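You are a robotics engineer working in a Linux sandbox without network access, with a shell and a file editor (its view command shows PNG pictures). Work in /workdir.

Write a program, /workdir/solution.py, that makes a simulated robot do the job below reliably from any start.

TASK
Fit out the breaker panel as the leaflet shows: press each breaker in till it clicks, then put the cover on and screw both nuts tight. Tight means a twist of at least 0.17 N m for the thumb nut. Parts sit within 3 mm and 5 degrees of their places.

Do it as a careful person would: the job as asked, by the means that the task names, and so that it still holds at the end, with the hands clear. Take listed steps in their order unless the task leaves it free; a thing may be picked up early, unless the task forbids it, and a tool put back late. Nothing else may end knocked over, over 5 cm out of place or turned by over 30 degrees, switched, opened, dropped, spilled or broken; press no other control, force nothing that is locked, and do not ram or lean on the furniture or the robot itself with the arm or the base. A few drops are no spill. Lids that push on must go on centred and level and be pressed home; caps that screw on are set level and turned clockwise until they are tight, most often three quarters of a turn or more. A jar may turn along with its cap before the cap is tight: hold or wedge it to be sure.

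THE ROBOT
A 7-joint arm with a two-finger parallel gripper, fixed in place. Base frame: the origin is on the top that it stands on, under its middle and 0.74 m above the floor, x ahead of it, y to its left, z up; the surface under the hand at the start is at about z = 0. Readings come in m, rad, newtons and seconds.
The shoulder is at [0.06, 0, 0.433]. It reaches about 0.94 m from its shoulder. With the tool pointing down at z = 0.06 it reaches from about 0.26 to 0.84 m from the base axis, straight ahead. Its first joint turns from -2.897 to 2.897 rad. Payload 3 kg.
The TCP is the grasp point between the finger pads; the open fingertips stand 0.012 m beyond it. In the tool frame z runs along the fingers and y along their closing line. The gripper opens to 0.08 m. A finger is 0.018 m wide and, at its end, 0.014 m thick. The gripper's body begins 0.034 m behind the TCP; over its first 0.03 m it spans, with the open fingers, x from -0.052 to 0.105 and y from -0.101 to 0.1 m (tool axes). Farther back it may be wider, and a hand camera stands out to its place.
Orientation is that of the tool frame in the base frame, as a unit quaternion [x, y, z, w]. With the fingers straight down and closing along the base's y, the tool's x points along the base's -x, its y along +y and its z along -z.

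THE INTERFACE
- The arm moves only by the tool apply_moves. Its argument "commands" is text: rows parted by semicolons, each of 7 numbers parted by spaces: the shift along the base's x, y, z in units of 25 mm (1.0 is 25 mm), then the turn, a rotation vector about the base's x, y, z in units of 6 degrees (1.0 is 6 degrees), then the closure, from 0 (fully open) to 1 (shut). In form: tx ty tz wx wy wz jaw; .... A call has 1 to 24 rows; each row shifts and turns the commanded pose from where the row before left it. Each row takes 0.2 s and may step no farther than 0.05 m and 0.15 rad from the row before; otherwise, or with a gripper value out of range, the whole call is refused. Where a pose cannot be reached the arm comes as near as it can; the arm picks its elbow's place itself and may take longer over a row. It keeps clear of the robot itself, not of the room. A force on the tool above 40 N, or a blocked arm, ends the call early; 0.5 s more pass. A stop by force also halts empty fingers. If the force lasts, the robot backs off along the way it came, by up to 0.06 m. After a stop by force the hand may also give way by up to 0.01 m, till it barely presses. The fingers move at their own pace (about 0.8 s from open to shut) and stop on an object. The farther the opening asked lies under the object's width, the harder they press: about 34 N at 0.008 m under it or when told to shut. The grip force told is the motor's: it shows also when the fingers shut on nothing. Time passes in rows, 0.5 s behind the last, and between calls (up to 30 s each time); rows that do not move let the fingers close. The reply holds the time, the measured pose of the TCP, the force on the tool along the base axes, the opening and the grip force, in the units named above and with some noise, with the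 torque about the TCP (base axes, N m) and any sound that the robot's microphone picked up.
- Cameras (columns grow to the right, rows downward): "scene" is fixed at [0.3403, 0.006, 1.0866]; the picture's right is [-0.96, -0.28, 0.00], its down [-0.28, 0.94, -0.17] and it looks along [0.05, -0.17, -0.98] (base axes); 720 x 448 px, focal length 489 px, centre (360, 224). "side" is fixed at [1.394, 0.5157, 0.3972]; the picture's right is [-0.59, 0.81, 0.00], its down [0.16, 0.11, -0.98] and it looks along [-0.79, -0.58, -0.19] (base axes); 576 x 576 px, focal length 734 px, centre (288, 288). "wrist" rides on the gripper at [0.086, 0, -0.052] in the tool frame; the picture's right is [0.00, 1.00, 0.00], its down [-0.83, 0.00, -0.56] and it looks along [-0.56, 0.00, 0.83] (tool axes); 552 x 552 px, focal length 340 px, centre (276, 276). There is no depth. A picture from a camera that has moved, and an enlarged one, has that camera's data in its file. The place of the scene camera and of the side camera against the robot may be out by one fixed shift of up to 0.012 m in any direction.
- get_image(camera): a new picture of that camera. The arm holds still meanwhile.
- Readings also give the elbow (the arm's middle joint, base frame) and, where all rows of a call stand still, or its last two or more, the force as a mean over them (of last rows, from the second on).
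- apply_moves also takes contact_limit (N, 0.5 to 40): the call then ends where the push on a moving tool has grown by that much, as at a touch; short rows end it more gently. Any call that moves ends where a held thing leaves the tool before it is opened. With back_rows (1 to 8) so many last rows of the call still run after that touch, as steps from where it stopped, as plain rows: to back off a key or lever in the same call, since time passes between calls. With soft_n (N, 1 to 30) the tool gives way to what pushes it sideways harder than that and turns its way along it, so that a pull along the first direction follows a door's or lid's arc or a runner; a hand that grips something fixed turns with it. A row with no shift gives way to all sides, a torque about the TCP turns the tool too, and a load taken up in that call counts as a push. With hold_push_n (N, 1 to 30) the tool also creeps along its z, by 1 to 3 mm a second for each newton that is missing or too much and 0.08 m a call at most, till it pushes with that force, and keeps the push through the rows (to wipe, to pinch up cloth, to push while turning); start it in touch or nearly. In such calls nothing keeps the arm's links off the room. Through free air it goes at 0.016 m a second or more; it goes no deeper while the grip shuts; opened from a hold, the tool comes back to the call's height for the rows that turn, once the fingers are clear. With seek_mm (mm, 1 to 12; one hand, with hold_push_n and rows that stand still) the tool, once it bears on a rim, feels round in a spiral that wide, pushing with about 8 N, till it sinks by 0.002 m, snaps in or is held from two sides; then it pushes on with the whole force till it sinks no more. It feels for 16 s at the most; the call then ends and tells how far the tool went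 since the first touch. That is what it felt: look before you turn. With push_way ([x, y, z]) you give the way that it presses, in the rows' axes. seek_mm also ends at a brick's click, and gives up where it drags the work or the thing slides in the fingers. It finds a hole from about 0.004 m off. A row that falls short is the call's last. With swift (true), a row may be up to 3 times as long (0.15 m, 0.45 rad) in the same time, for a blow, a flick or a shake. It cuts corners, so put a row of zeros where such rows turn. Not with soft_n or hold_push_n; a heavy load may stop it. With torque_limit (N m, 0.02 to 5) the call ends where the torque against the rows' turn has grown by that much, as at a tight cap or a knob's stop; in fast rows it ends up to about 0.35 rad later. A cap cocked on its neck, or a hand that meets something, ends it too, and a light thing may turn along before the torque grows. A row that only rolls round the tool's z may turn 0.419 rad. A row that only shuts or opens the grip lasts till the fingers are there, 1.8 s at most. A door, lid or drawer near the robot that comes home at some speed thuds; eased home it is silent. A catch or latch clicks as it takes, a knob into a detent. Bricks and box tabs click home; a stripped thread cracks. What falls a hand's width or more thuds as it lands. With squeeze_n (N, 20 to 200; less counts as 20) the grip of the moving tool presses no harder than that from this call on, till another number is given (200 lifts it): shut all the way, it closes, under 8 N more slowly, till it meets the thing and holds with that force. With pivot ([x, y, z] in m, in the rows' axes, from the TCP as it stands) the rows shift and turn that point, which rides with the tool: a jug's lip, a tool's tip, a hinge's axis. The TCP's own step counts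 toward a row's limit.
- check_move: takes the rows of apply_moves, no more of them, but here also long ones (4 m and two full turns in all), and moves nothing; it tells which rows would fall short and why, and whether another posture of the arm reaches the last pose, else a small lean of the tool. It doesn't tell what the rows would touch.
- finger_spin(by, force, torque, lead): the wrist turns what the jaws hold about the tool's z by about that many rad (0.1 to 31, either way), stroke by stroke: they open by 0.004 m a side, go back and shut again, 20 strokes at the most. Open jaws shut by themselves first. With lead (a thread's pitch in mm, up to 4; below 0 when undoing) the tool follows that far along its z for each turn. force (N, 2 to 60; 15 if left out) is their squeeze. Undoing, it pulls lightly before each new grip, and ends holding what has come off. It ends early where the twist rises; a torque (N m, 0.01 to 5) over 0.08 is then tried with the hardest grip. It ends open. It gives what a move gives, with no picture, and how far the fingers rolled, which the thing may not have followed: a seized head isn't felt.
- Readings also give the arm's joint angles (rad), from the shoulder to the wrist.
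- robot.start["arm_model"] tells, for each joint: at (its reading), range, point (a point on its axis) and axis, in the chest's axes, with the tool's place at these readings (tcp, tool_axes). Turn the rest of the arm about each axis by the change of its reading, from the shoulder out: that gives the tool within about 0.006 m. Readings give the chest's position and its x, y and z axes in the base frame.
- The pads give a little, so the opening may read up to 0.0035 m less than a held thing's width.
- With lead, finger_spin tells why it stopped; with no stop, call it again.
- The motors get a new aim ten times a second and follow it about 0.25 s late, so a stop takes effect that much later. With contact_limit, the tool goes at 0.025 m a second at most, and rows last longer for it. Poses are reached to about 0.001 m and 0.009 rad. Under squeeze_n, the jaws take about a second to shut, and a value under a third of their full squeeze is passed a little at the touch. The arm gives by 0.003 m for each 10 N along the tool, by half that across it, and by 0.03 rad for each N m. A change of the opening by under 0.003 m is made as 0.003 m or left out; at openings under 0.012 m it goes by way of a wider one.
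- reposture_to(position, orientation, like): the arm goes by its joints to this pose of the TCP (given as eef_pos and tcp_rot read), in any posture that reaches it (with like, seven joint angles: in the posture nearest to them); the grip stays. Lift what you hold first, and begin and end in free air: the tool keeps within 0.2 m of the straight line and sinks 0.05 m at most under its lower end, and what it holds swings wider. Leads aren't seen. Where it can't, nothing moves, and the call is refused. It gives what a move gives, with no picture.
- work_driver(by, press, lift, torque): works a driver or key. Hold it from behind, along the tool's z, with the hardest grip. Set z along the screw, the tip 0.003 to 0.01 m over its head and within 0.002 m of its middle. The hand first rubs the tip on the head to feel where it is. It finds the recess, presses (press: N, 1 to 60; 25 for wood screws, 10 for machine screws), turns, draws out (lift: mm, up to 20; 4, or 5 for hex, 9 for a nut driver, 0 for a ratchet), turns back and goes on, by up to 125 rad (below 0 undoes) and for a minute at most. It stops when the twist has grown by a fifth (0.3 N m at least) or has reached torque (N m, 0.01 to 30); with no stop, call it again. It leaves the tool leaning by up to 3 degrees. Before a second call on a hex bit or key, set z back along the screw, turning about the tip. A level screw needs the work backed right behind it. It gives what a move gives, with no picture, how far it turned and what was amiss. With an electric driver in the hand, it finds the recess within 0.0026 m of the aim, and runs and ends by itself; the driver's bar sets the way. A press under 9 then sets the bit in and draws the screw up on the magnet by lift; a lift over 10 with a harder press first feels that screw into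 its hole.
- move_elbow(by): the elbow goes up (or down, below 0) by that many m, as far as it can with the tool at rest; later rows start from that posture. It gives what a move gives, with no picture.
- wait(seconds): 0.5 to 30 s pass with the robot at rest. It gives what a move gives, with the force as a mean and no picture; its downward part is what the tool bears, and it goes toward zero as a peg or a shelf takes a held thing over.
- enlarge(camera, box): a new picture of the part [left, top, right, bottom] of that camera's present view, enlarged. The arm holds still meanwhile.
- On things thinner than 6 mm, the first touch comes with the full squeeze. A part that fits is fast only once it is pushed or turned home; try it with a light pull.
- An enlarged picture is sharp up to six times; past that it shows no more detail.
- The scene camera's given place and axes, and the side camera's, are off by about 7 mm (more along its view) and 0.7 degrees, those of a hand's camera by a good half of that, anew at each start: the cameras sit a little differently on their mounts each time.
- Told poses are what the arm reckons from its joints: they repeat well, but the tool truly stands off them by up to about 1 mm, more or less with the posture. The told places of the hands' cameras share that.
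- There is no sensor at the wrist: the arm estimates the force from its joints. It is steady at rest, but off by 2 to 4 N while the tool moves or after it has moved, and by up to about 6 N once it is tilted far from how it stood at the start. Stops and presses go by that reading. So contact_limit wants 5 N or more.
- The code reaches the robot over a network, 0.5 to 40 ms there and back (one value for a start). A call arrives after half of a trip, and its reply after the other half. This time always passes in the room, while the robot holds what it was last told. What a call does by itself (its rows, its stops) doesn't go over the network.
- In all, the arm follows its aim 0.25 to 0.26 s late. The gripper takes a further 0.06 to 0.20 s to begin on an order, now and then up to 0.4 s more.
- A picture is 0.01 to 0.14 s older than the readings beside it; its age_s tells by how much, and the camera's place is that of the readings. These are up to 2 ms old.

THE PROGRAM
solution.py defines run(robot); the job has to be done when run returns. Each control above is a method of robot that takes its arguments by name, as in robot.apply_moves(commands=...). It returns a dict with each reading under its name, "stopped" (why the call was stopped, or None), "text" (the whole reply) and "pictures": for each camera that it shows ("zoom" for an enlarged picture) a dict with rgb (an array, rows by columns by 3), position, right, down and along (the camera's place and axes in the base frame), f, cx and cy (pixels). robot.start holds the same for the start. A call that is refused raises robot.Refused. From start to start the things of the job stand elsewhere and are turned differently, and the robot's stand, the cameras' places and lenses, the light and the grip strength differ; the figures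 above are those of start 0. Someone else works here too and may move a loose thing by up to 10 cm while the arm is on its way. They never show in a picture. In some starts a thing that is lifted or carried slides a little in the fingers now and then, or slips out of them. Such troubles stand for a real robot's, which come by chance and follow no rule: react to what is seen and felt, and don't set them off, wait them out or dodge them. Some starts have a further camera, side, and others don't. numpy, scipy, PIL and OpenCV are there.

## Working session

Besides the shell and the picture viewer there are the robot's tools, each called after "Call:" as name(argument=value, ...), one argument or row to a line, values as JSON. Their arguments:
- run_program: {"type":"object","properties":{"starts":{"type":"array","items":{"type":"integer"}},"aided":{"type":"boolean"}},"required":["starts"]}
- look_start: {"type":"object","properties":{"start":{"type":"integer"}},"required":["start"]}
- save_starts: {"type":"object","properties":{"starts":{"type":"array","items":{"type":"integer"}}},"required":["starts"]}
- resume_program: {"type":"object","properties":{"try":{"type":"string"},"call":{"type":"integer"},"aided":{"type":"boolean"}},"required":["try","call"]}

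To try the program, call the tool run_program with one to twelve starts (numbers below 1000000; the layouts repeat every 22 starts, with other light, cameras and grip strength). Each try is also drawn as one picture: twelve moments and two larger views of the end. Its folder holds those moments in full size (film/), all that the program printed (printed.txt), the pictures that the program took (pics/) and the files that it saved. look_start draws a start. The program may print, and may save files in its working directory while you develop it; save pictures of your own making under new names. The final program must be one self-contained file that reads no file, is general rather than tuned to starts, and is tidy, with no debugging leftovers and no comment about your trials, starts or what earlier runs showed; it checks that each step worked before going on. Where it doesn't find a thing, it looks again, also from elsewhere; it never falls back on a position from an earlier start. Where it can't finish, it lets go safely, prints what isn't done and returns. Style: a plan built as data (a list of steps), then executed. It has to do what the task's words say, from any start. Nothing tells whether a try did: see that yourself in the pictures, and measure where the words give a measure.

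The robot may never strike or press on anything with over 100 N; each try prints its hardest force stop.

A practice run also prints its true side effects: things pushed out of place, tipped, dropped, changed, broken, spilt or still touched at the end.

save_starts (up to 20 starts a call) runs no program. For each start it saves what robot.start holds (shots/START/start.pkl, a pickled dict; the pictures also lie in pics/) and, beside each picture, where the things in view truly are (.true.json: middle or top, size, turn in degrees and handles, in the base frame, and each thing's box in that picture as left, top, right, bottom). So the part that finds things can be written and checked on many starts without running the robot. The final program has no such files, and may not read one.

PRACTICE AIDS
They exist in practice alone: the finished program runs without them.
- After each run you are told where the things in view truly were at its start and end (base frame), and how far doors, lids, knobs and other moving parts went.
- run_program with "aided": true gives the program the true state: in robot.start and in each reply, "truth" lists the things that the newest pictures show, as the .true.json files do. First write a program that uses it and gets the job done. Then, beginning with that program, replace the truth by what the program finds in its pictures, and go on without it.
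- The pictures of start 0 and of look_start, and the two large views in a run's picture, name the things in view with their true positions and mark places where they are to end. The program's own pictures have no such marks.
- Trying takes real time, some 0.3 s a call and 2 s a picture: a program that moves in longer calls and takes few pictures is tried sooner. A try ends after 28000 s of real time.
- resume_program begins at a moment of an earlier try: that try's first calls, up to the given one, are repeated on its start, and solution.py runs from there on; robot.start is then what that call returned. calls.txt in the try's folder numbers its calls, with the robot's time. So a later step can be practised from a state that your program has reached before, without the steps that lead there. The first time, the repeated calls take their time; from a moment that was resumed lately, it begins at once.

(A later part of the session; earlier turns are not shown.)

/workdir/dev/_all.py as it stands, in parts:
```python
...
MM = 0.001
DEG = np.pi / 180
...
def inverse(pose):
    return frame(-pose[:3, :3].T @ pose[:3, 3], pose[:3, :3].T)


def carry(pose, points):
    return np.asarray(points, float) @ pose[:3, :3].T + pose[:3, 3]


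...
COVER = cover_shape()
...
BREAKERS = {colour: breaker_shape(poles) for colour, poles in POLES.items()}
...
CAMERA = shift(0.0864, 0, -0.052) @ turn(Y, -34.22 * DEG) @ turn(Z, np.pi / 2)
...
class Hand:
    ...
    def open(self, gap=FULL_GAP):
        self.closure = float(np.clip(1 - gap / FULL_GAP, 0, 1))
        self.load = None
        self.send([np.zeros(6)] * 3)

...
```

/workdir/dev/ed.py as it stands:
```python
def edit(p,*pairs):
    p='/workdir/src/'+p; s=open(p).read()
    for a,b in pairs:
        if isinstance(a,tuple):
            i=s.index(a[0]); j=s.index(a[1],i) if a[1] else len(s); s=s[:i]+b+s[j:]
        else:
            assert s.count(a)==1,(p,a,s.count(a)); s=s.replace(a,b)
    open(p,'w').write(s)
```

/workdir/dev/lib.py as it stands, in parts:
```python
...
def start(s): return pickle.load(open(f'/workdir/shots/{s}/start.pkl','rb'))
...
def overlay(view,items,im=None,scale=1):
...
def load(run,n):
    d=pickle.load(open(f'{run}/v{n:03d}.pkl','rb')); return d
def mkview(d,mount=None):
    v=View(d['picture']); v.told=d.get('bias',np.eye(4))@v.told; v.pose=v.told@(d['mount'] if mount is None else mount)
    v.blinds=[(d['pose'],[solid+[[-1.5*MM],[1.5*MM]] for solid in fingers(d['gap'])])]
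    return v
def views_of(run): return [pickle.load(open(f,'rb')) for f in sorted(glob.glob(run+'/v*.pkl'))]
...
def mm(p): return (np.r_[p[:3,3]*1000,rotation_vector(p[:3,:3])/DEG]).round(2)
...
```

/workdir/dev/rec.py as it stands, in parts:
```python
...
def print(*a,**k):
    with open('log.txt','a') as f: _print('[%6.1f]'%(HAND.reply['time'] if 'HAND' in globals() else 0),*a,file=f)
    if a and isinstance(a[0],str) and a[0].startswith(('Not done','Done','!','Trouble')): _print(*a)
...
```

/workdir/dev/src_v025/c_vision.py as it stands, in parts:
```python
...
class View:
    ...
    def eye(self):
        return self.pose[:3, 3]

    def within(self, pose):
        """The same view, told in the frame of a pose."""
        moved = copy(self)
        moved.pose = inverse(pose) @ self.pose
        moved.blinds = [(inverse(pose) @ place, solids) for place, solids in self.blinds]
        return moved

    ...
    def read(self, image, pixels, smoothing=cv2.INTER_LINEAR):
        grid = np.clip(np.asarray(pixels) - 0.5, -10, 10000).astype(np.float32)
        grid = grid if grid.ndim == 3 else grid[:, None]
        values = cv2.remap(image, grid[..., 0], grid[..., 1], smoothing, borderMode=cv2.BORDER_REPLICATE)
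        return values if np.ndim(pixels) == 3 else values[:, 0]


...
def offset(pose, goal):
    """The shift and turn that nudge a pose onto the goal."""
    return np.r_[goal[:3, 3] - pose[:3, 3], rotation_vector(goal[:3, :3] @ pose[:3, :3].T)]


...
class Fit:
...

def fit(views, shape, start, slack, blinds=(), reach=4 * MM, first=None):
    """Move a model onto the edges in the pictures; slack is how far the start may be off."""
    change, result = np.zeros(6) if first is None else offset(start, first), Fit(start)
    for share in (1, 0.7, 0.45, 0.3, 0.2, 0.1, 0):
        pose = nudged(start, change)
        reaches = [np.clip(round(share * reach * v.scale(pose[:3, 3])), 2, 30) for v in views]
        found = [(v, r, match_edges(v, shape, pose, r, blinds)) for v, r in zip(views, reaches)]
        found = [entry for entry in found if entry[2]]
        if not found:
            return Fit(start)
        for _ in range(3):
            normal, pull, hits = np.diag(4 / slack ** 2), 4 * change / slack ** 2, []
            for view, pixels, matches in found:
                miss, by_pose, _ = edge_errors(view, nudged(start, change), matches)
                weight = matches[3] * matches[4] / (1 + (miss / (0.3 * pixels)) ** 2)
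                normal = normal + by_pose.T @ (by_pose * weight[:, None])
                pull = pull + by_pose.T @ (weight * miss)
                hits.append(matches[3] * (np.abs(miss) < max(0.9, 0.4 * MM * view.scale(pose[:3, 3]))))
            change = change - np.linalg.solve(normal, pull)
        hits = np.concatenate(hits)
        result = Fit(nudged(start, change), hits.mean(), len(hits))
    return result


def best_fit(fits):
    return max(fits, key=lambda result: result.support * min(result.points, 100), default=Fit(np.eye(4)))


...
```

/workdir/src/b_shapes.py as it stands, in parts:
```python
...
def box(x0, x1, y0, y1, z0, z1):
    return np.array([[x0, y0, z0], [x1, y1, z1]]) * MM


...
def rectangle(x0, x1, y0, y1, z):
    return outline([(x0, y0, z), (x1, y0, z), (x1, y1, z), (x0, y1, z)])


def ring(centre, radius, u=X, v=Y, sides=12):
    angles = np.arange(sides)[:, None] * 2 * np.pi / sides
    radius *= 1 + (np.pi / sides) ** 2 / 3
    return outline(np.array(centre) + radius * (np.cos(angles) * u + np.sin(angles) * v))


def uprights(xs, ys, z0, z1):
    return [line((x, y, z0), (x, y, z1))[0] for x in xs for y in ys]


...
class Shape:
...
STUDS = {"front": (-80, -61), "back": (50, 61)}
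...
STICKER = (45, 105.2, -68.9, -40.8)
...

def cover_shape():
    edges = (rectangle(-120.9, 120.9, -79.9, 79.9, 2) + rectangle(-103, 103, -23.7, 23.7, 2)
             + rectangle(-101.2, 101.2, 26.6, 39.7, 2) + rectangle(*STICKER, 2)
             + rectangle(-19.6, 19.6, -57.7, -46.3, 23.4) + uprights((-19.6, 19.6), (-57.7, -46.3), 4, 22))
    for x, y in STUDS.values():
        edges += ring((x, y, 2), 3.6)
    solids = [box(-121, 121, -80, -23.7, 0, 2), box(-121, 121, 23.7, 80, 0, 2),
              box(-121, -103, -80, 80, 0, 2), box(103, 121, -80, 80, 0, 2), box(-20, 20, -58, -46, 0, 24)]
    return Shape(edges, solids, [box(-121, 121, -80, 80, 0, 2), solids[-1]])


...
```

```bash
cd /workdir && python3 - <<'E'
exec(open('dev/ed.py').read())
edit('c_vision.py',('''def fit(views, shape, start, slack, blinds=(), reach=4 * MM, first=None):
    """Move a model onto the edges in the pictures; slack is how far the start may be off."""
    change, result = np.zeros(6) if first is None else offset(start, first), Fit(start)
''','''def fit(views, shape, start, slack, blinds=(), reach=4 * MM, first=None, pivot=None):
    """Move a model onto the edges in the pictures; slack is how far the start may be off, at the pivot if one is given."""
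    change, result, lever = np.zeros(6) if first is None else offset(start, first), Fit(start), np.eye(6)
    if pivot is not None:
        lever[:3, 3:] = np.cross(np.eye(3), pivot - start[:3, 3]).T
    stiffness = lever.T @ np.diag(4 / slack ** 2) @ lever
'''),("normal, pull, hits = np.diag(4 / slack ** 2), 4 * change / slack ** 2, []","normal, pull, hits = stiffness, stiffness @ change, []"))
E
cat > dev/t_cov.py <<'E'
exec(open('/workdir/dev/lib.py').read())
import sys
O=np.zeros(3)
for run in sorted(glob.glob('runs/028_*')+glob.glob('runs/025_*')):
    V=views_of(run); last=-9; k=0; picks=0
    for n,d in enumerate(V,1):
        if not(d['load'] and d['load'][1]=='cover'): continue
        if n!=last+1: first=d['load'][0]; k=0; picks+=1; P=[first]*2; print(run[5:],'w',d['load'][2],'cam side',np.sign(carry(inverse(first),CAMERA[:3,3])[1]+.052)) if picks<4 else None
        last=n; k+=1
        if k>3 or picks>3: continue
        t=[t for t in d['truth'] or [] if t['name']=='panel cover']
        v=mkview(d).within(d['pose']); out=[]
        for i,sl in enumerate((np.array([1*MM,.3*MM,.6*MM,.4*DEG,2*DEG,.7*DEG]),np.array([3*MM,.5*MM,3*MM,1*DEG,4*DEG,1*DEG]))):
            f=best_fit(fit([v],COVER,P[i],sl,(),r*MM,pivot=O) for r in (1.7,4)); P[i]=f.pose
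            pose=d['pose']@f.pose; c=carry(pose,COVER.middle)
            err=(d['pose'][:3,:3].T@(c-t[0]['centre'])*1000).round(1) if t else None
            out.append('%.2f n%d %s tilt %.1f err %s'%(f.support,f.points,' '.join('%.1f'%x for x in mm(f.pose@inverse(first))),np.degrees(np.arccos(min(1,pose[2,2]))),err))
        print('  ',n,'T',t[0]['tilt'] if t else None,' | '.join(out))
E
python3 dev/t_cov.py
```

```text
025_start0 w 0.04 cam side -1.0
   85 T 0 0.79 n156 0.2 -0.1 -0.0 0.5 -1.9 0.2 tilt 1.6 err [ 1.7  0.  -1. ] | 0.77 n153 0.1 -0.1 0.1 0.7 -1.8 0.5 tilt 1.5 err [ 1.6 -0.1 -0.8]
   86 T 2 0.77 n158 0.3 -0.1 -0.1 0.6 -1.8 0.3 tilt 4.0 err [ 1.6 -0.2 -1.3] | 0.77 n157 0.3 0.0 -0.1 0.7 -1.8 0.4 tilt 3.9 err [ 1.6 -0.2 -1.3]
   87 T 2 0.80 n160 0.4 -0.0 -0.1 0.6 -1.8 0.4 tilt 3.8 err [ 1.4 -0.3 -1. ] | 0.79 n158 0.5 0.1 -0.2 0.7 -1.7 0.5 tilt 3.8 err [ 1.5 -0.3 -1. ]
025_start0 w 0.04 cam side -1.0
   100 T 0 0.93 n138 -0.8 -0.2 -0.8 0.3 -0.6 0.2 tilt 0.4 err [ 0.8 -0.5  0.6] | 0.93 n135 -0.7 -0.2 -1.1 0.2 -0.2 0.1 tilt 0.2 err [ 0.8 -0.4  0.6]
   101 T 0 0.96 n148 -0.5 -0.3 -0.9 0.2 -0.7 0.0 tilt 0.6 err [ 0.3 -0.6  0. ] | 0.97 n135 -0.4 -0.2 -1.1 0.2 -0.5 0.0 tilt 0.4 err [ 0.3 -0.5  0.1]
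   102 T 0 0.94 n135 -0.4 -0.2 -1.0 0.2 -0.5 -0.0 tilt 0.3 err [0.1 0.1 0.5] | 0.96 n174 -0.4 -0.2 -1.0 0.2 -0.6 0.0 tilt 0.3 err [0.1 0.1 0.4]
025_start0 w 0.04 cam side -1.0
   115 T 1 0.96 n141 0.0 -0.2 -0.4 0.1 -0.1 0.2 tilt 0.4 err [-0.3 -0.4  1. ] | 0.96 n138 0.1 -0.2 -0.6 0.1 0.1 0.2 tilt 0.5 err [-0.3 -0.4  1.1]
   116 T 0 0.98 n138 0.5 -0.2 -0.6 0.0 -0.3 0.0 tilt 0.2 err [ 0.3 -0.1 -0.4] | 0.98 n138 0.6 -0.2 -0.6 -0.0 -0.2 -0.0 tilt 0.2 err [ 0.3 -0.1 -0.4]
   117 T 1 0.98 n138 0.4 -0.2 -0.6 0.0 -0.1 0.0 tilt 0.3 err [0.2 0.2 0.8] | 0.98 n138 0.5 -0.2 -0.7 -0.0 -0.0 -0.0 tilt 0.4 err [0.2 0.2 0.8]
025_start1 w 0.04 cam side 1.0
   90 T 0 0.97 n262 1.2 -0.1 -0.4 0.1 -0.1 -0.0 tilt 0.5 err [-0.2  0.   0.1] | 0.98 n258 1.2 -0.2 -0.4 0.1 -0.1 -0.0 tilt 0.5 err [-0.2 -0.   0.1]
   91 T 0 0.96 n259 1.2 -0.2 -0.3 -0.1 -0.1 -0.0 tilt 0.2 err [-0.4 -0.2  0.3] | 0.96 n259 1.2 -0.2 -0.3 -0.1 -0.1 -0.0 tilt 0.2 err [-0.4 -0.3  0.3]
   92 T 0 0.87 n259 1.2 -0.2 -0.2 -0.1 -0.2 -0.1 tilt 0.2 err [-0.7 -1.1  1.3] | 0.86 n259 1.2 -0.2 -0.2 -0.1 -0.2 -0.1 tilt 0.2 err [-0.7 -1.1  1.3]
025_start11 w 0.012000000000000004 cam side -1.0
   134 T 1 0.89 n269 -0.2 -0.2 -0.2 -0.0 0.6 0.0 tilt 0.7 err [ 1.4 -0.4 -0.1] | 0.88 n269 -0.2 -0.3 -0.1 -0.0 0.6 0.1 tilt 0.7 err [ 1.3 -0.4 -0.1]
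025_start13 w 0.04 cam side 1.0
   108 T 0 0.93 n220 0.3 0.1 -0.7 -0.1 -0.1 0.1 tilt 0.2 err [-0.   0.6  0.4] | 0.93 n219 0.4 0.2 -0.8 -0.1 -0.0 0.2 tilt 0.2 err [0.  0.7 0.3]
   109 T 1 0.81 n238 0.1 0.1 0.4 -0.6 -3.1 0.0 tilt 3.0 err [ 0.1 -0.2  3.3] | 0.80 n267 0.1 0.5 0.5 -0.7 -3.1 -0.1 tilt 3.1 err [0.1 0.1 3.3]
   110 T 0 0.92 n261 0.2 0.3 -0.4 -0.6 -1.8 0.0 tilt 1.0 err [-0.2  0.   0.8] | 0.74 n275 0.0 0.8 0.8 -0.7 -3.8 -0.0 tilt 3.0 err [-0.3  0.5  3.9]
025_start2 w 0.012000000000000004 cam side -1.0
   125 T 0 0.97 n207 0.1 -0.0 -0.1 -0.1 0.2 0.0 tilt 0.1 err [ 0.5 -0.1  0. ] | 0.97 n207 0.1 -0.0 -0.1 -0.1 0.2 0.0 tilt 0.1 err [ 0.5 -0.1  0. ]
   126 T 0 0.89 n207 0.1 -0.0 -0.1 0.0 0.2 0.0 tilt 0.2 err [0.7 0.1 0.2] | 0.89 n207 0.1 -0.0 -0.1 0.0 0.2 0.0 tilt 0.2 err [0.7 0.1 0.2]
   127 T 0 0.97 n207 0.0 -0.0 -0.1 0.0 0.2 0.1 tilt 0.2 err [-0.  -0.2  0.4] | 0.97 n207 0.0 -0.0 -0.1 0.0 0.2 0.1 tilt 0.2 err [-0.  -0.2  0.4]
025_start7 w 0.04 cam side 1.0
   136 T 1 0.96 n213 0.6 0.1 -0.5 -0.1 0.6 0.0 tilt 0.3 err [-0.6 -0.1  1.1] | 0.90 n213 0.7 0.1 -0.6 -0.1 0.7 0.0 tilt 0.4 err [-0.6 -0.1  1. ]
   137 T 0 1.00 n217 0.6 0.2 -0.1 -0.3 -0.5 -0.1 tilt 0.9 err [-0.3  0.1  1.9] | 0.97 n219 0.4 0.3 0.1 -0.4 -0.7 -0.2 tilt 1.1 err [-0.5  0.1  2.3]
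   138 T 0 1.00 n216 0.6 0.2 -0.2 -0.3 -0.5 -0.1 tilt 0.8 err [ 0.1 -0.3  2.1] | 0.99 n216 0.5 0.3 -0.1 -0.3 -0.5 -0.1 tilt 0.8 err [ 0.  -0.1  2.2]
028_start0 w 0.04 cam side -1.0
   80 T 1 0.73 n237 -1.1 -0.1 0.4 0.5 0.1 -0.4 tilt 0.6 err [0.3 0.5 2.2] | 0.75 n239 -1.4 -0.4 0.7 0.4 -0.1 -0.4 tilt 0.6 err [-0.1  0.3  2.3]
   81 T 2 0.74 n239 -1.2 -0.3 0.6 0.5 0.1 -0.6 tilt 1.9 err [-0.1  0.6  2.1] | 0.77 n238 -1.6 -0.6 0.9 0.3 -0.0 -0.7 tilt 2.0 err [-0.5  0.4  2.2]
   82 T 2 0.74 n238 -1.4 -0.4 0.7 0.4 0.0 -0.6 tilt 2.1 err [ 0.1 -0.1  2.7] | 0.77 n238 -1.6 -0.6 0.8 0.3 0.1 -0.6 tilt 2.1 err [-0.2 -0.3  2.8]
028_start0 w 0.012000000000000004 cam side -1.0
   100 T 1 0.99 n289 0.1 0.0 0.2 0.1 0.5 0.2 tilt 1.2 err [-0.   0.1  0.9] | 0.99 n289 0.1 0.1 0.2 0.1 0.5 0.2 tilt 1.2 err [-0.   0.1  0.9]
   101 T 1 1.00 n289 0.1 0.1 0.3 0.1 0.5 0.1 tilt 0.6 err [-0.2  0.8  0.8] | 1.00 n290 0.1 0.1 0.3 0.1 0.5 0.1 tilt 0.6 err [-0.2  0.8  0.7]
   102 T 0 1.00 n289 0.1 0.1 0.3 0.1 0.5 0.1 tilt 0.1 err [0.4 0.5 0.9] | 1.00 n290 0.1 0.1 0.3 0.1 0.5 0.1 tilt 0.1 err [0.4 0.5 0.9]
028_start1 w 0.04 cam side 1.0
   95 T 0 0.97 n303 1.3 0.2 -1.1 0.2 0.3 -0.1 tilt 0.3 err [-0.1  0.7 -0.1] | 0.98 n280 1.4 0.2 -1.1 0.2 0.3 -0.1 tilt 0.3 err [-0.1  0.8 -0.1]
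   96 T 0 0.92 n281 1.3 0.2 -1.1 0.1 0.3 -0.0 tilt 0.5 err [-0.7 -0.6  0.1] | 0.93 n281 1.3 0.2 -1.1 0.1 0.3 -0.1 tilt 0.5 err [-0.7 -0.5  0.1]
   97 T 1 0.94 n282 1.4 0.2 -1.0 0.1 0.1 -0.1 tilt 0.5 err [-0.1 -0.5  0.3] | 0.93 n282 1.4 0.2 -1.0 0.1 0.1 -0.1 tilt 0.5 err [-0.1 -0.5  0.4]
028_start3 w 0.012000000000000004 cam side -1.0
   80 T 0 0.97 n227 0.1 -0.0 -0.6 -0.0 -0.2 0.0 tilt 0.4 err [ 0.2 -0.   0.5] | 0.97 n227 0.1 -0.0 -0.6 -0.0 -0.2 0.0 tilt 0.4 err [ 0.2 -0.   0.5]
   81 T 0 0.98 n229 0.1 0.0 -0.6 0.1 -0.2 0.0 tilt 0.3 err [0.3 0.4 0.7] | 0.99 n229 0.1 0.0 -0.6 0.1 -0.2 0.0 tilt 0.3 err [0.3 0.4 0.7]
   82 T 0 1.00 n228 0.1 0.0 -0.6 0.1 -0.2 0.0 tilt 0.2 err [0.3 0.3 0.9] | 1.00 n228 0.1 0.0 -0.6 0.1 -0.2 0.0 tilt 0.2 err [0.3 0.3 0.9]
028_start4 w 0.012000000000000004 cam side -1.0
   123 T 0 0.99 n409 -0.1 0.3 0.1 0.2 -0.1 0.1 tilt 0.5 err [ 0.2  0.1 -0.9] | 0.99 n409 -0.1 0.3 0.2 0.2 -0.1 0.1 tilt 0.6 err [ 0.2  0.1 -0.9]
   124 T 0 0.97 n408 -0.2 0.3 0.3 0.2 -0.1 0.0 tilt 0.2 err [ 0.8  0.2 -0.6] | 0.97 n408 -0.2 0.3 0.3 0.2 -0.1 0.0 tilt 0.1 err [ 0.8  0.2 -0.6]
   125 T 0 0.97 n408 -0.2 0.2 0.3 0.2 -0.1 0.1 tilt 0.4 err [ 0.6 -0.4  0. ] | 0.97 n408 -0.2 0.2 0.3 0.1 -0.1 0.1 tilt 0.4 err [ 0.6 -0.4  0. ]
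028_start5 w 0.012000000000000004 cam side -1.0
   81 T 1 0.92 n230 -0.3 0.1 -0.5 -0.2 -0.0 -0.2 tilt 0.8 err [-1.5 -0.4 -1.3] | 0.91 n230 -0.4 0.0 -0.5 -0.3 0.1 -0.2 tilt 0.8 err [-1.5 -0.4 -1.4]
   82 T 1 0.94 n231 -0.0 0.1 -0.4 -0.1 -0.1 -0.1 tilt 0.5 err [ 0.1 -1.1 -0.5] | 0.96 n231 0.8 0.2 -0.5 0.2 -0.2 -0.0 tilt 0.9 err [ 0.8 -1.1 -0.4]
   83 T 0 0.98 n232 0.6 0.1 -0.6 0.2 -0.1 -0.1 tilt 0.4 err [ 1.  -1.6 -0.5] | 0.97 n232 0.8 0.2 -0.6 0.3 -0.1 -0.0 tilt 0.5 err [ 1.  -1.6 -0.4]
```

```bash
cd /workdir && python3 - <<'E'
exec(open('/workdir/dev/lib.py').read())
ims=[]
for run,n,n0 in (('028_start0',80,80),('025_start0',85,85),('025_start13',109,108),('025_start7',137,136)):
    d=load('runs/'+run,n); v=mkview(d).within(d['pose']); first=load('runs/'+run,n0)['load'][0]
    f=fit([v],COVER,first,np.array([1*MM,.3*MM,.6*MM,.2*DEG,.2*DEG,.7*DEG]),(),1.7*MM,pivot=np.zeros(3)); print(f.support,mm(f.pose@inverse(first)))
    ims.append(overlay(v,[(COVER,f.pose)],scale=1.4))
cv2.imwrite('v/a.png',np.vstack([np.hstack(ims[:2]),np.hstack(ims[2:])]))
E
```

```text
0.7147277 [-0.83 -0.19  0.23  0.15  0.04 -0.89]
0.71234834 [-0.08 -0.12 -0.5   0.12  0.02 -0.62]
0.9192918 [ 0.48  0.19 -1.08 -0.23 -0.24  0.31]
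0.9138584 [ 0.61  0.16 -0.42 -0.11  0.02  0.25]
```

View /workdir/v/a.png

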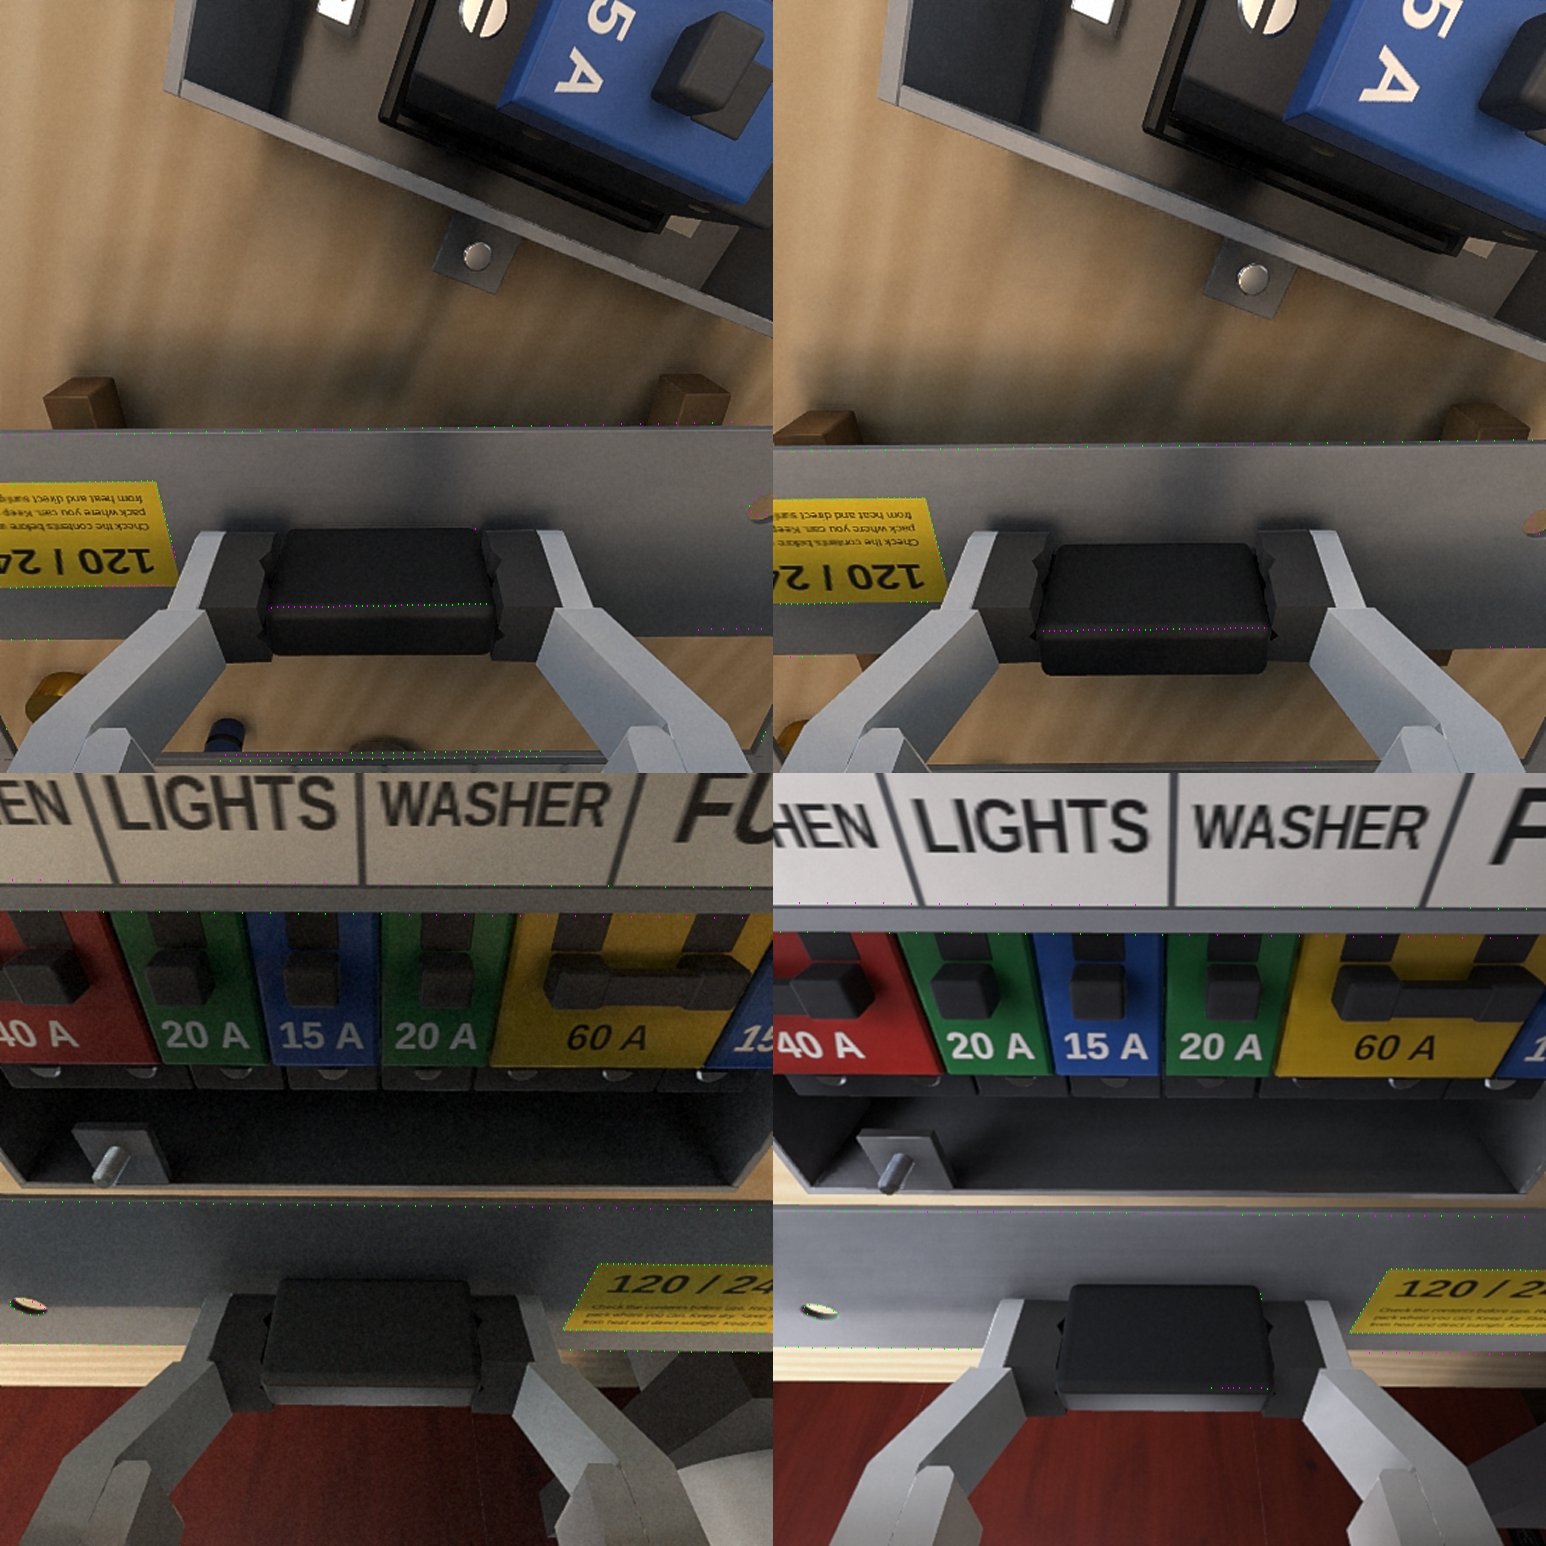

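```bash
cd /workdir && python3 - <<'E'
exec(open('dev/ed.py').read())
edit('b_shapes.py',(("def cover_shape():","    solids = [box(-121, 121, -80, -23.7"),'''def cover_shape():
    rounded = (rectangle(-120.9, 120.9, -79.9, 79.9, 1.9) + rectangle(-120.9, 120.9, -79.9, 79.9, 0.1)
               + rectangle(-103, 103, -23.7, 23.7, 1.9) + rectangle(-103, 103, -23.7, 23.7, 0.1)
               + rectangle(-19.6, 19.6, -57.7, -46.3, 23.4) + uprights((-19.6, 19.6), (-57.7, -46.3), 4, 22))
    sharp = rectangle(-101.2, 101.2, 26.6, 39.7, 2) + rectangle(*STICKER, 2)
    for x, y in STUDS.values():
        sharp += ring((x, y, 2), 3.6)
'''),("return Shape(edges, solids, [box(-121, 121, -80, 80, 0, 2), solids[-1]])","return Shape(rounded + sharp, solids, [box(-121, 121, -80, 80, 0, 2), solids[-1]], len(rounded))"))
E
sed -n '/^def cover_shape/,/^def nut_shape/p' src/b_shapes.py; sed -i 's/np.array(\[1\*MM,.3\*MM,.6\*MM,.4\*DEG,2\*DEG,.7\*DEG\])/np.array([1*MM,.3*MM,.6*MM,.2*DEG,.3*DEG,.7*DEG])/; s/if k>3 or picks>3/if k>2 or picks>2/; s/picks<4/picks<3/' dev/t_cov.py; python3 dev/t_cov.py
```

```text
def cover_shape():
    rounded = (rectangle(-120.9, 120.9, -79.9, 79.9, 1.9) + rectangle(-120.9, 120.9, -79.9, 79.9, 0.1)
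               + rectangle(-103, 103, -23.7, 23.7, 1.9) + rectangle(-103, 103, -23.7, 23.7, 0.1)
               + rectangle(-19.6, 19.6, -57.7, -46.3, 23.4) + uprights((-19.6, 19.6), (-57.7, -46.3), 4, 22))
    sharp = rectangle(-101.2, 101.2, 26.6, 39.7, 2) + rectangle(*STICKER, 2)
    for x, y in STUDS.values():
        sharp += ring((x, y, 2), 3.6)
    solids = [box(-121, 121, -80, -23.7, 0, 2), box(-121, 121, 23.7, 80, 0, 2),
              box(-121, -103, -80, 80, 0, 2), box(103, 121, -80, 80, 0, 2), box(-20, 20, -58, -46, 0, 24)]
    return Shape(rounded + sharp, solids, [box(-121, 121, -80, 80, 0, 2), solids[-1]], len(rounded))


def nut_shape():
025_start0 w 0.04 cam side -1.0
   85 T 0 0.82 n226 -0.8 -0.2 -0.5 0.2 -0.0 0.0 tilt 0.4 err [0.6 0.1 0.4] | 0.98 n185 -0.8 -0.2 -0.4 0.2 -0.1 0.1 tilt 0.3 err [0.5 0.1 0.4]
   86 T 2 0.83 n226 -0.7 -0.2 -0.4 0.2 -0.0 0.0 tilt 2.3 err [ 0.4 -0.1  0.1] | 0.95 n186 -0.7 -0.2 -0.4 0.2 -0.0 0.0 tilt 2.3 err [ 0.4 -0.1  0.1]
025_start0 w 0.04 cam side -1.0
   100 T 0 0.93 n182 -1.0 -0.2 -1.1 0.1 -0.1 0.2 tilt 0.3 err [ 0.4 -0.5  0.8] | 0.92 n182 -1.0 -0.2 -1.2 0.2 0.0 0.3 tilt 0.3 err [ 0.4 -0.5  0.7]
   101 T 0 0.85 n182 -0.7 -0.2 -1.2 0.2 -0.1 0.1 tilt 0.1 err [-0.1 -0.7  0.3] | 0.85 n182 -0.7 -0.2 -1.1 0.2 -0.2 0.2 tilt 0.2 err [-0.1 -0.7  0.2]
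025_start1 w 0.04 cam side 1.0
   90 T 0 0.98 n309 1.1 -0.1 -0.5 0.1 0.1 -0.0 tilt 0.3 err [-0.2 -0.  -0.2] | 0.98 n313 1.1 -0.2 -0.5 0.1 0.2 -0.0 tilt 0.2 err [-0.2 -0.  -0.3]
   91 T 0 0.96 n308 1.1 -0.2 -0.5 0.1 0.1 -0.0 tilt 0.1 err [-0.5 -0.2 -0. ] | 0.97 n314 1.1 -0.2 -0.4 0.0 0.1 -0.1 tilt 0.1 err [-0.5 -0.3  0. ]
025_start11 w 0.012000000000000004 cam side -1.0
   134 T 1 0.91 n302 -0.2 -0.2 -0.2 0.0 0.6 0.0 tilt 0.6 err [ 1.4 -0.4 -0.1] | 0.91 n302 -0.2 -0.3 -0.2 -0.0 0.6 0.1 tilt 0.7 err [ 1.3 -0.4 -0.2]
025_start13 w 0.04 cam side 1.0
   108 T 0 0.95 n266 0.3 0.1 -0.8 -0.1 0.1 0.1 tilt 0.2 err [-0.   0.6  0.2] | 0.95 n265 0.3 0.1 -0.9 -0.1 0.1 0.1 tilt 0.3 err [-0.   0.5  0.1]
   109 T 1 0.97 n264 0.4 0.2 -1.1 -0.3 -0.4 0.2 tilt 0.7 err [ 0.3  0.  -0.9] | 0.98 n266 0.3 0.1 -1.0 -0.5 -0.7 -0.1 tilt 0.9 err [ 0.2 -0.3 -0.5]
025_start2 w 0.012000000000000004 cam side -1.0
   125 T 0 0.97 n234 0.1 -0.0 -0.2 -0.1 0.2 0.0 tilt 0.1 err [ 0.5 -0.  -0. ] | 0.97 n234 0.1 -0.0 -0.2 -0.1 0.2 0.0 tilt 0.1 err [ 0.5 -0.1 -0.1]
   126 T 0 0.92 n234 0.0 -0.0 -0.2 0.0 0.3 0.1 tilt 0.3 err [0.7 0.1 0.1] | 0.91 n234 0.0 0.0 -0.2 0.1 0.3 0.1 tilt 0.3 err [0.7 0.1 0.1]
025_start7 w 0.04 cam side 1.0
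   136 T 1 0.98 n263 0.6 0.1 -0.5 -0.1 0.4 0.0 tilt 0.1 err [-0.6 -0.   1.4] | 0.89 n308 0.7 0.1 -0.6 -0.1 0.7 -0.0 tilt 0.4 err [-0.6 -0.1  0.9]
   137 T 0 0.96 n261 0.6 0.1 -0.6 -0.1 0.4 0.0 tilt 0.3 err [-0.4  0.1  0.6] | 0.87 n307 0.6 0.0 -0.6 -0.2 0.4 -0.1 tilt 0.2 err [-0.4 -0.   0.6]
028_start0 w 0.04 cam side -1.0
   80 T 1 0.85 n310 -1.1 0.0 -0.6 0.0 -0.4 0.1 tilt 0.6 err [0.3 0.2 0.8] | 0.86 n313 -1.3 -0.2 -0.3 0.0 -0.5 -0.0 tilt 0.7 err [0.1 0.1 1. ]
   81 T 2 0.97 n273 -1.1 -0.1 -0.5 0.1 -0.4 -0.0 tilt 2.4 err [0.1 0.3 0.5] | 0.90 n313 -1.1 -0.2 -0.4 0.0 -0.4 -0.1 tilt 2.4 err [0.  0.3 0.6]
028_start0 w 0.012000000000000004 cam side -1.0
   100 T 1 1.00 n320 0.2 0.0 0.1 0.0 0.4 0.1 tilt 1.2 err [-0.   0.1  0.9] | 1.00 n320 0.1 0.0 0.2 0.1 0.5 0.2 tilt 1.2 err [-0.   0.1  0.9]
   101 T 1 0.99 n320 0.1 0.0 0.2 0.0 0.5 0.1 tilt 0.6 err [-0.1  0.7  0.8] | 0.99 n320 0.1 0.1 0.2 0.1 0.5 0.1 tilt 0.6 err [-0.2  0.8  0.8]
028_start1 w 0.04 cam side 1.0
   95 T 0 0.96 n368 1.3 0.1 -1.2 0.2 0.3 -0.1 tilt 0.3 err [-0.1  0.7 -0.2] | 0.96 n367 1.3 0.2 -1.2 0.2 0.4 -0.0 tilt 0.2 err [-0.1  0.8 -0.4]
   96 T 0 0.91 n356 1.4 0.2 -1.1 0.1 0.2 -0.1 tilt 0.4 err [-0.7 -0.6  0.2] | 0.94 n335 1.4 0.2 -1.1 0.1 0.2 -0.1 tilt 0.4 err [-0.7 -0.6  0.2]
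028_start3 w 0.012000000000000004 cam side -1.0
   80 T 0 0.98 n262 0.1 0.0 -0.7 -0.0 -0.1 -0.0 tilt 0.4 err [ 0.2 -0.   0.4] | 0.98 n262 0.1 0.0 -0.7 0.0 -0.1 0.0 tilt 0.4 err [ 0.2 -0.   0.4]
   81 T 0 0.99 n262 0.1 0.0 -0.7 0.1 -0.1 0.0 tilt 0.3 err [0.3 0.4 0.6] | 0.99 n262 0.1 0.1 -0.7 0.1 -0.1 0.0 tilt 0.3 err [0.3 0.4 0.6]
028_start4 w 0.012000000000000004 cam side -1.0
   123 T 0 0.99 n500 0.0 0.2 0.1 0.1 -0.1 0.1 tilt 0.5 err [ 0.3  0.1 -0.9] | 0.99 n500 0.0 0.3 0.1 0.2 -0.1 0.1 tilt 0.5 err [ 0.3  0.1 -0.9]
   124 T 0 0.93 n502 0.1 0.1 0.1 0.0 -0.0 0.1 tilt 0.4 err [ 1.2  0.1 -0.6] | 0.93 n502 0.1 0.1 0.1 -0.0 -0.0 0.1 tilt 0.4 err [ 1.2  0.  -0.6]
028_start5 w 0.012000000000000004 cam side -1.0
   81 T 1 0.93 n303 0.5 0.1 -0.7 -0.0 0.0 -0.1 tilt 0.7 err [-0.7 -0.4 -1.3] | 0.93 n303 0.5 0.1 -0.7 -0.0 0.0 -0.1 tilt 0.6 err [-0.7 -0.4 -1.3]
   82 T 1 0.97 n306 0.7 0.1 -0.6 0.1 -0.1 -0.1 tilt 0.7 err [ 0.8 -1.1 -0.5] | 0.97 n307 0.8 0.2 -0.6 0.2 -0.1 -0.0 tilt 0.9 err [ 0.8 -1.1 -0.4]
```

```bash
cd /workdir && python3 - <<'E'
exec(open('/workdir/dev/lib.py').read())
ims=[]
run='runs/028_start11'
d=load(run,55); e=load(run,56); v=mkview(d); p=[p for k,p,f in e['bench'][2] if k=='blue' and not f and p[0,3]<.1][0]
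print([t for t in d['truth'] if 'blue' in t['name']],carry(p,BREAKERS['blue'].middle))
ims.append(overlay(v,[(BREAKERS['blue'],p)],scale=1.4))
for n,m in ((56,56),(56,57),(57,56)):
    d=load(run,n); v=mkview(d).within(d['pose']); first=load(run,m)['load'][0]
    print([t for t in d['truth'] if 'blue' in t['name']],carry(d['pose']@first,BREAKERS['blue'].middle))
    ims.append(overlay(v,[(BREAKERS['blue'],first)],scale=1.4))
cv2.imwrite('v/a.png',np.vstack([np.hstack(ims[:2]),np.hstack(ims[2:])]))
E
```

```text
[{'name': 'blue breaker', 'centre': [0.042, 0.528, 0.012], 'size': [0.025, 0.076, 0.074], 'yaw': 9.0, 'tilt': 90, 'foot_top_z': [0.0, 0.025]}, {'name': 'blue breaker', 'centre': [0.26, 0.479, 0.012], 'size': [0.025, 0.076, 0.074], 'yaw': 11.0, 'tilt': 90, 'foot_top_z': [0.0, 0.025]}] [0.042 0.527 0.012]
[{'name': 'blue breaker', 'centre': [0.042, 0.526, 0.046], 'size': [0.025, 0.076, 0.074], 'yaw': 153.0, 'tilt': 89, 'foot_top_z': [0.033, 0.059]}, {'name': 'blue breaker', 'centre': [0.26, 0.479, 0.012], 'size': [0.025, 0.076, 0.074], 'yaw': 11.0, 'tilt': 90, 'foot_top_z': [0.0, 0.025]}] [0.041 0.527 0.063]
[{'name': 'blue breaker', 'centre': [0.042, 0.526, 0.046], 'size': [0.025, 0.076, 0.074], 'yaw': 153.0, 'tilt': 89, 'foot_top_z': [0.033, 0.059]}, {'name': 'blue breaker', 'centre': [0.26, 0.479, 0.012], 'size': [0.025, 0.076, 0.074], 'yaw': 11.0, 'tilt': 90, 'foot_top_z': [0.0, 0.025]}] [0.051 0.524 0.07 ]
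[{'name': 'blue breaker', 'centre': [0.032, 0.533, 0.087], 'size': [0.025, 0.076, 0.074], 'yaw': -60.0, 'tilt': 1, 'foot_top_z': [0.05, 0.124]}, {'name': 'blue breaker', 'centre': [0.26, 0.479, 0.012], 'size': [0.025, 0.076, 0.074], 'yaw': 11.0, 'tilt': 90, 'foot_top_z': [0.0, 0.025]}] [0.04  0.52  0.088]
```

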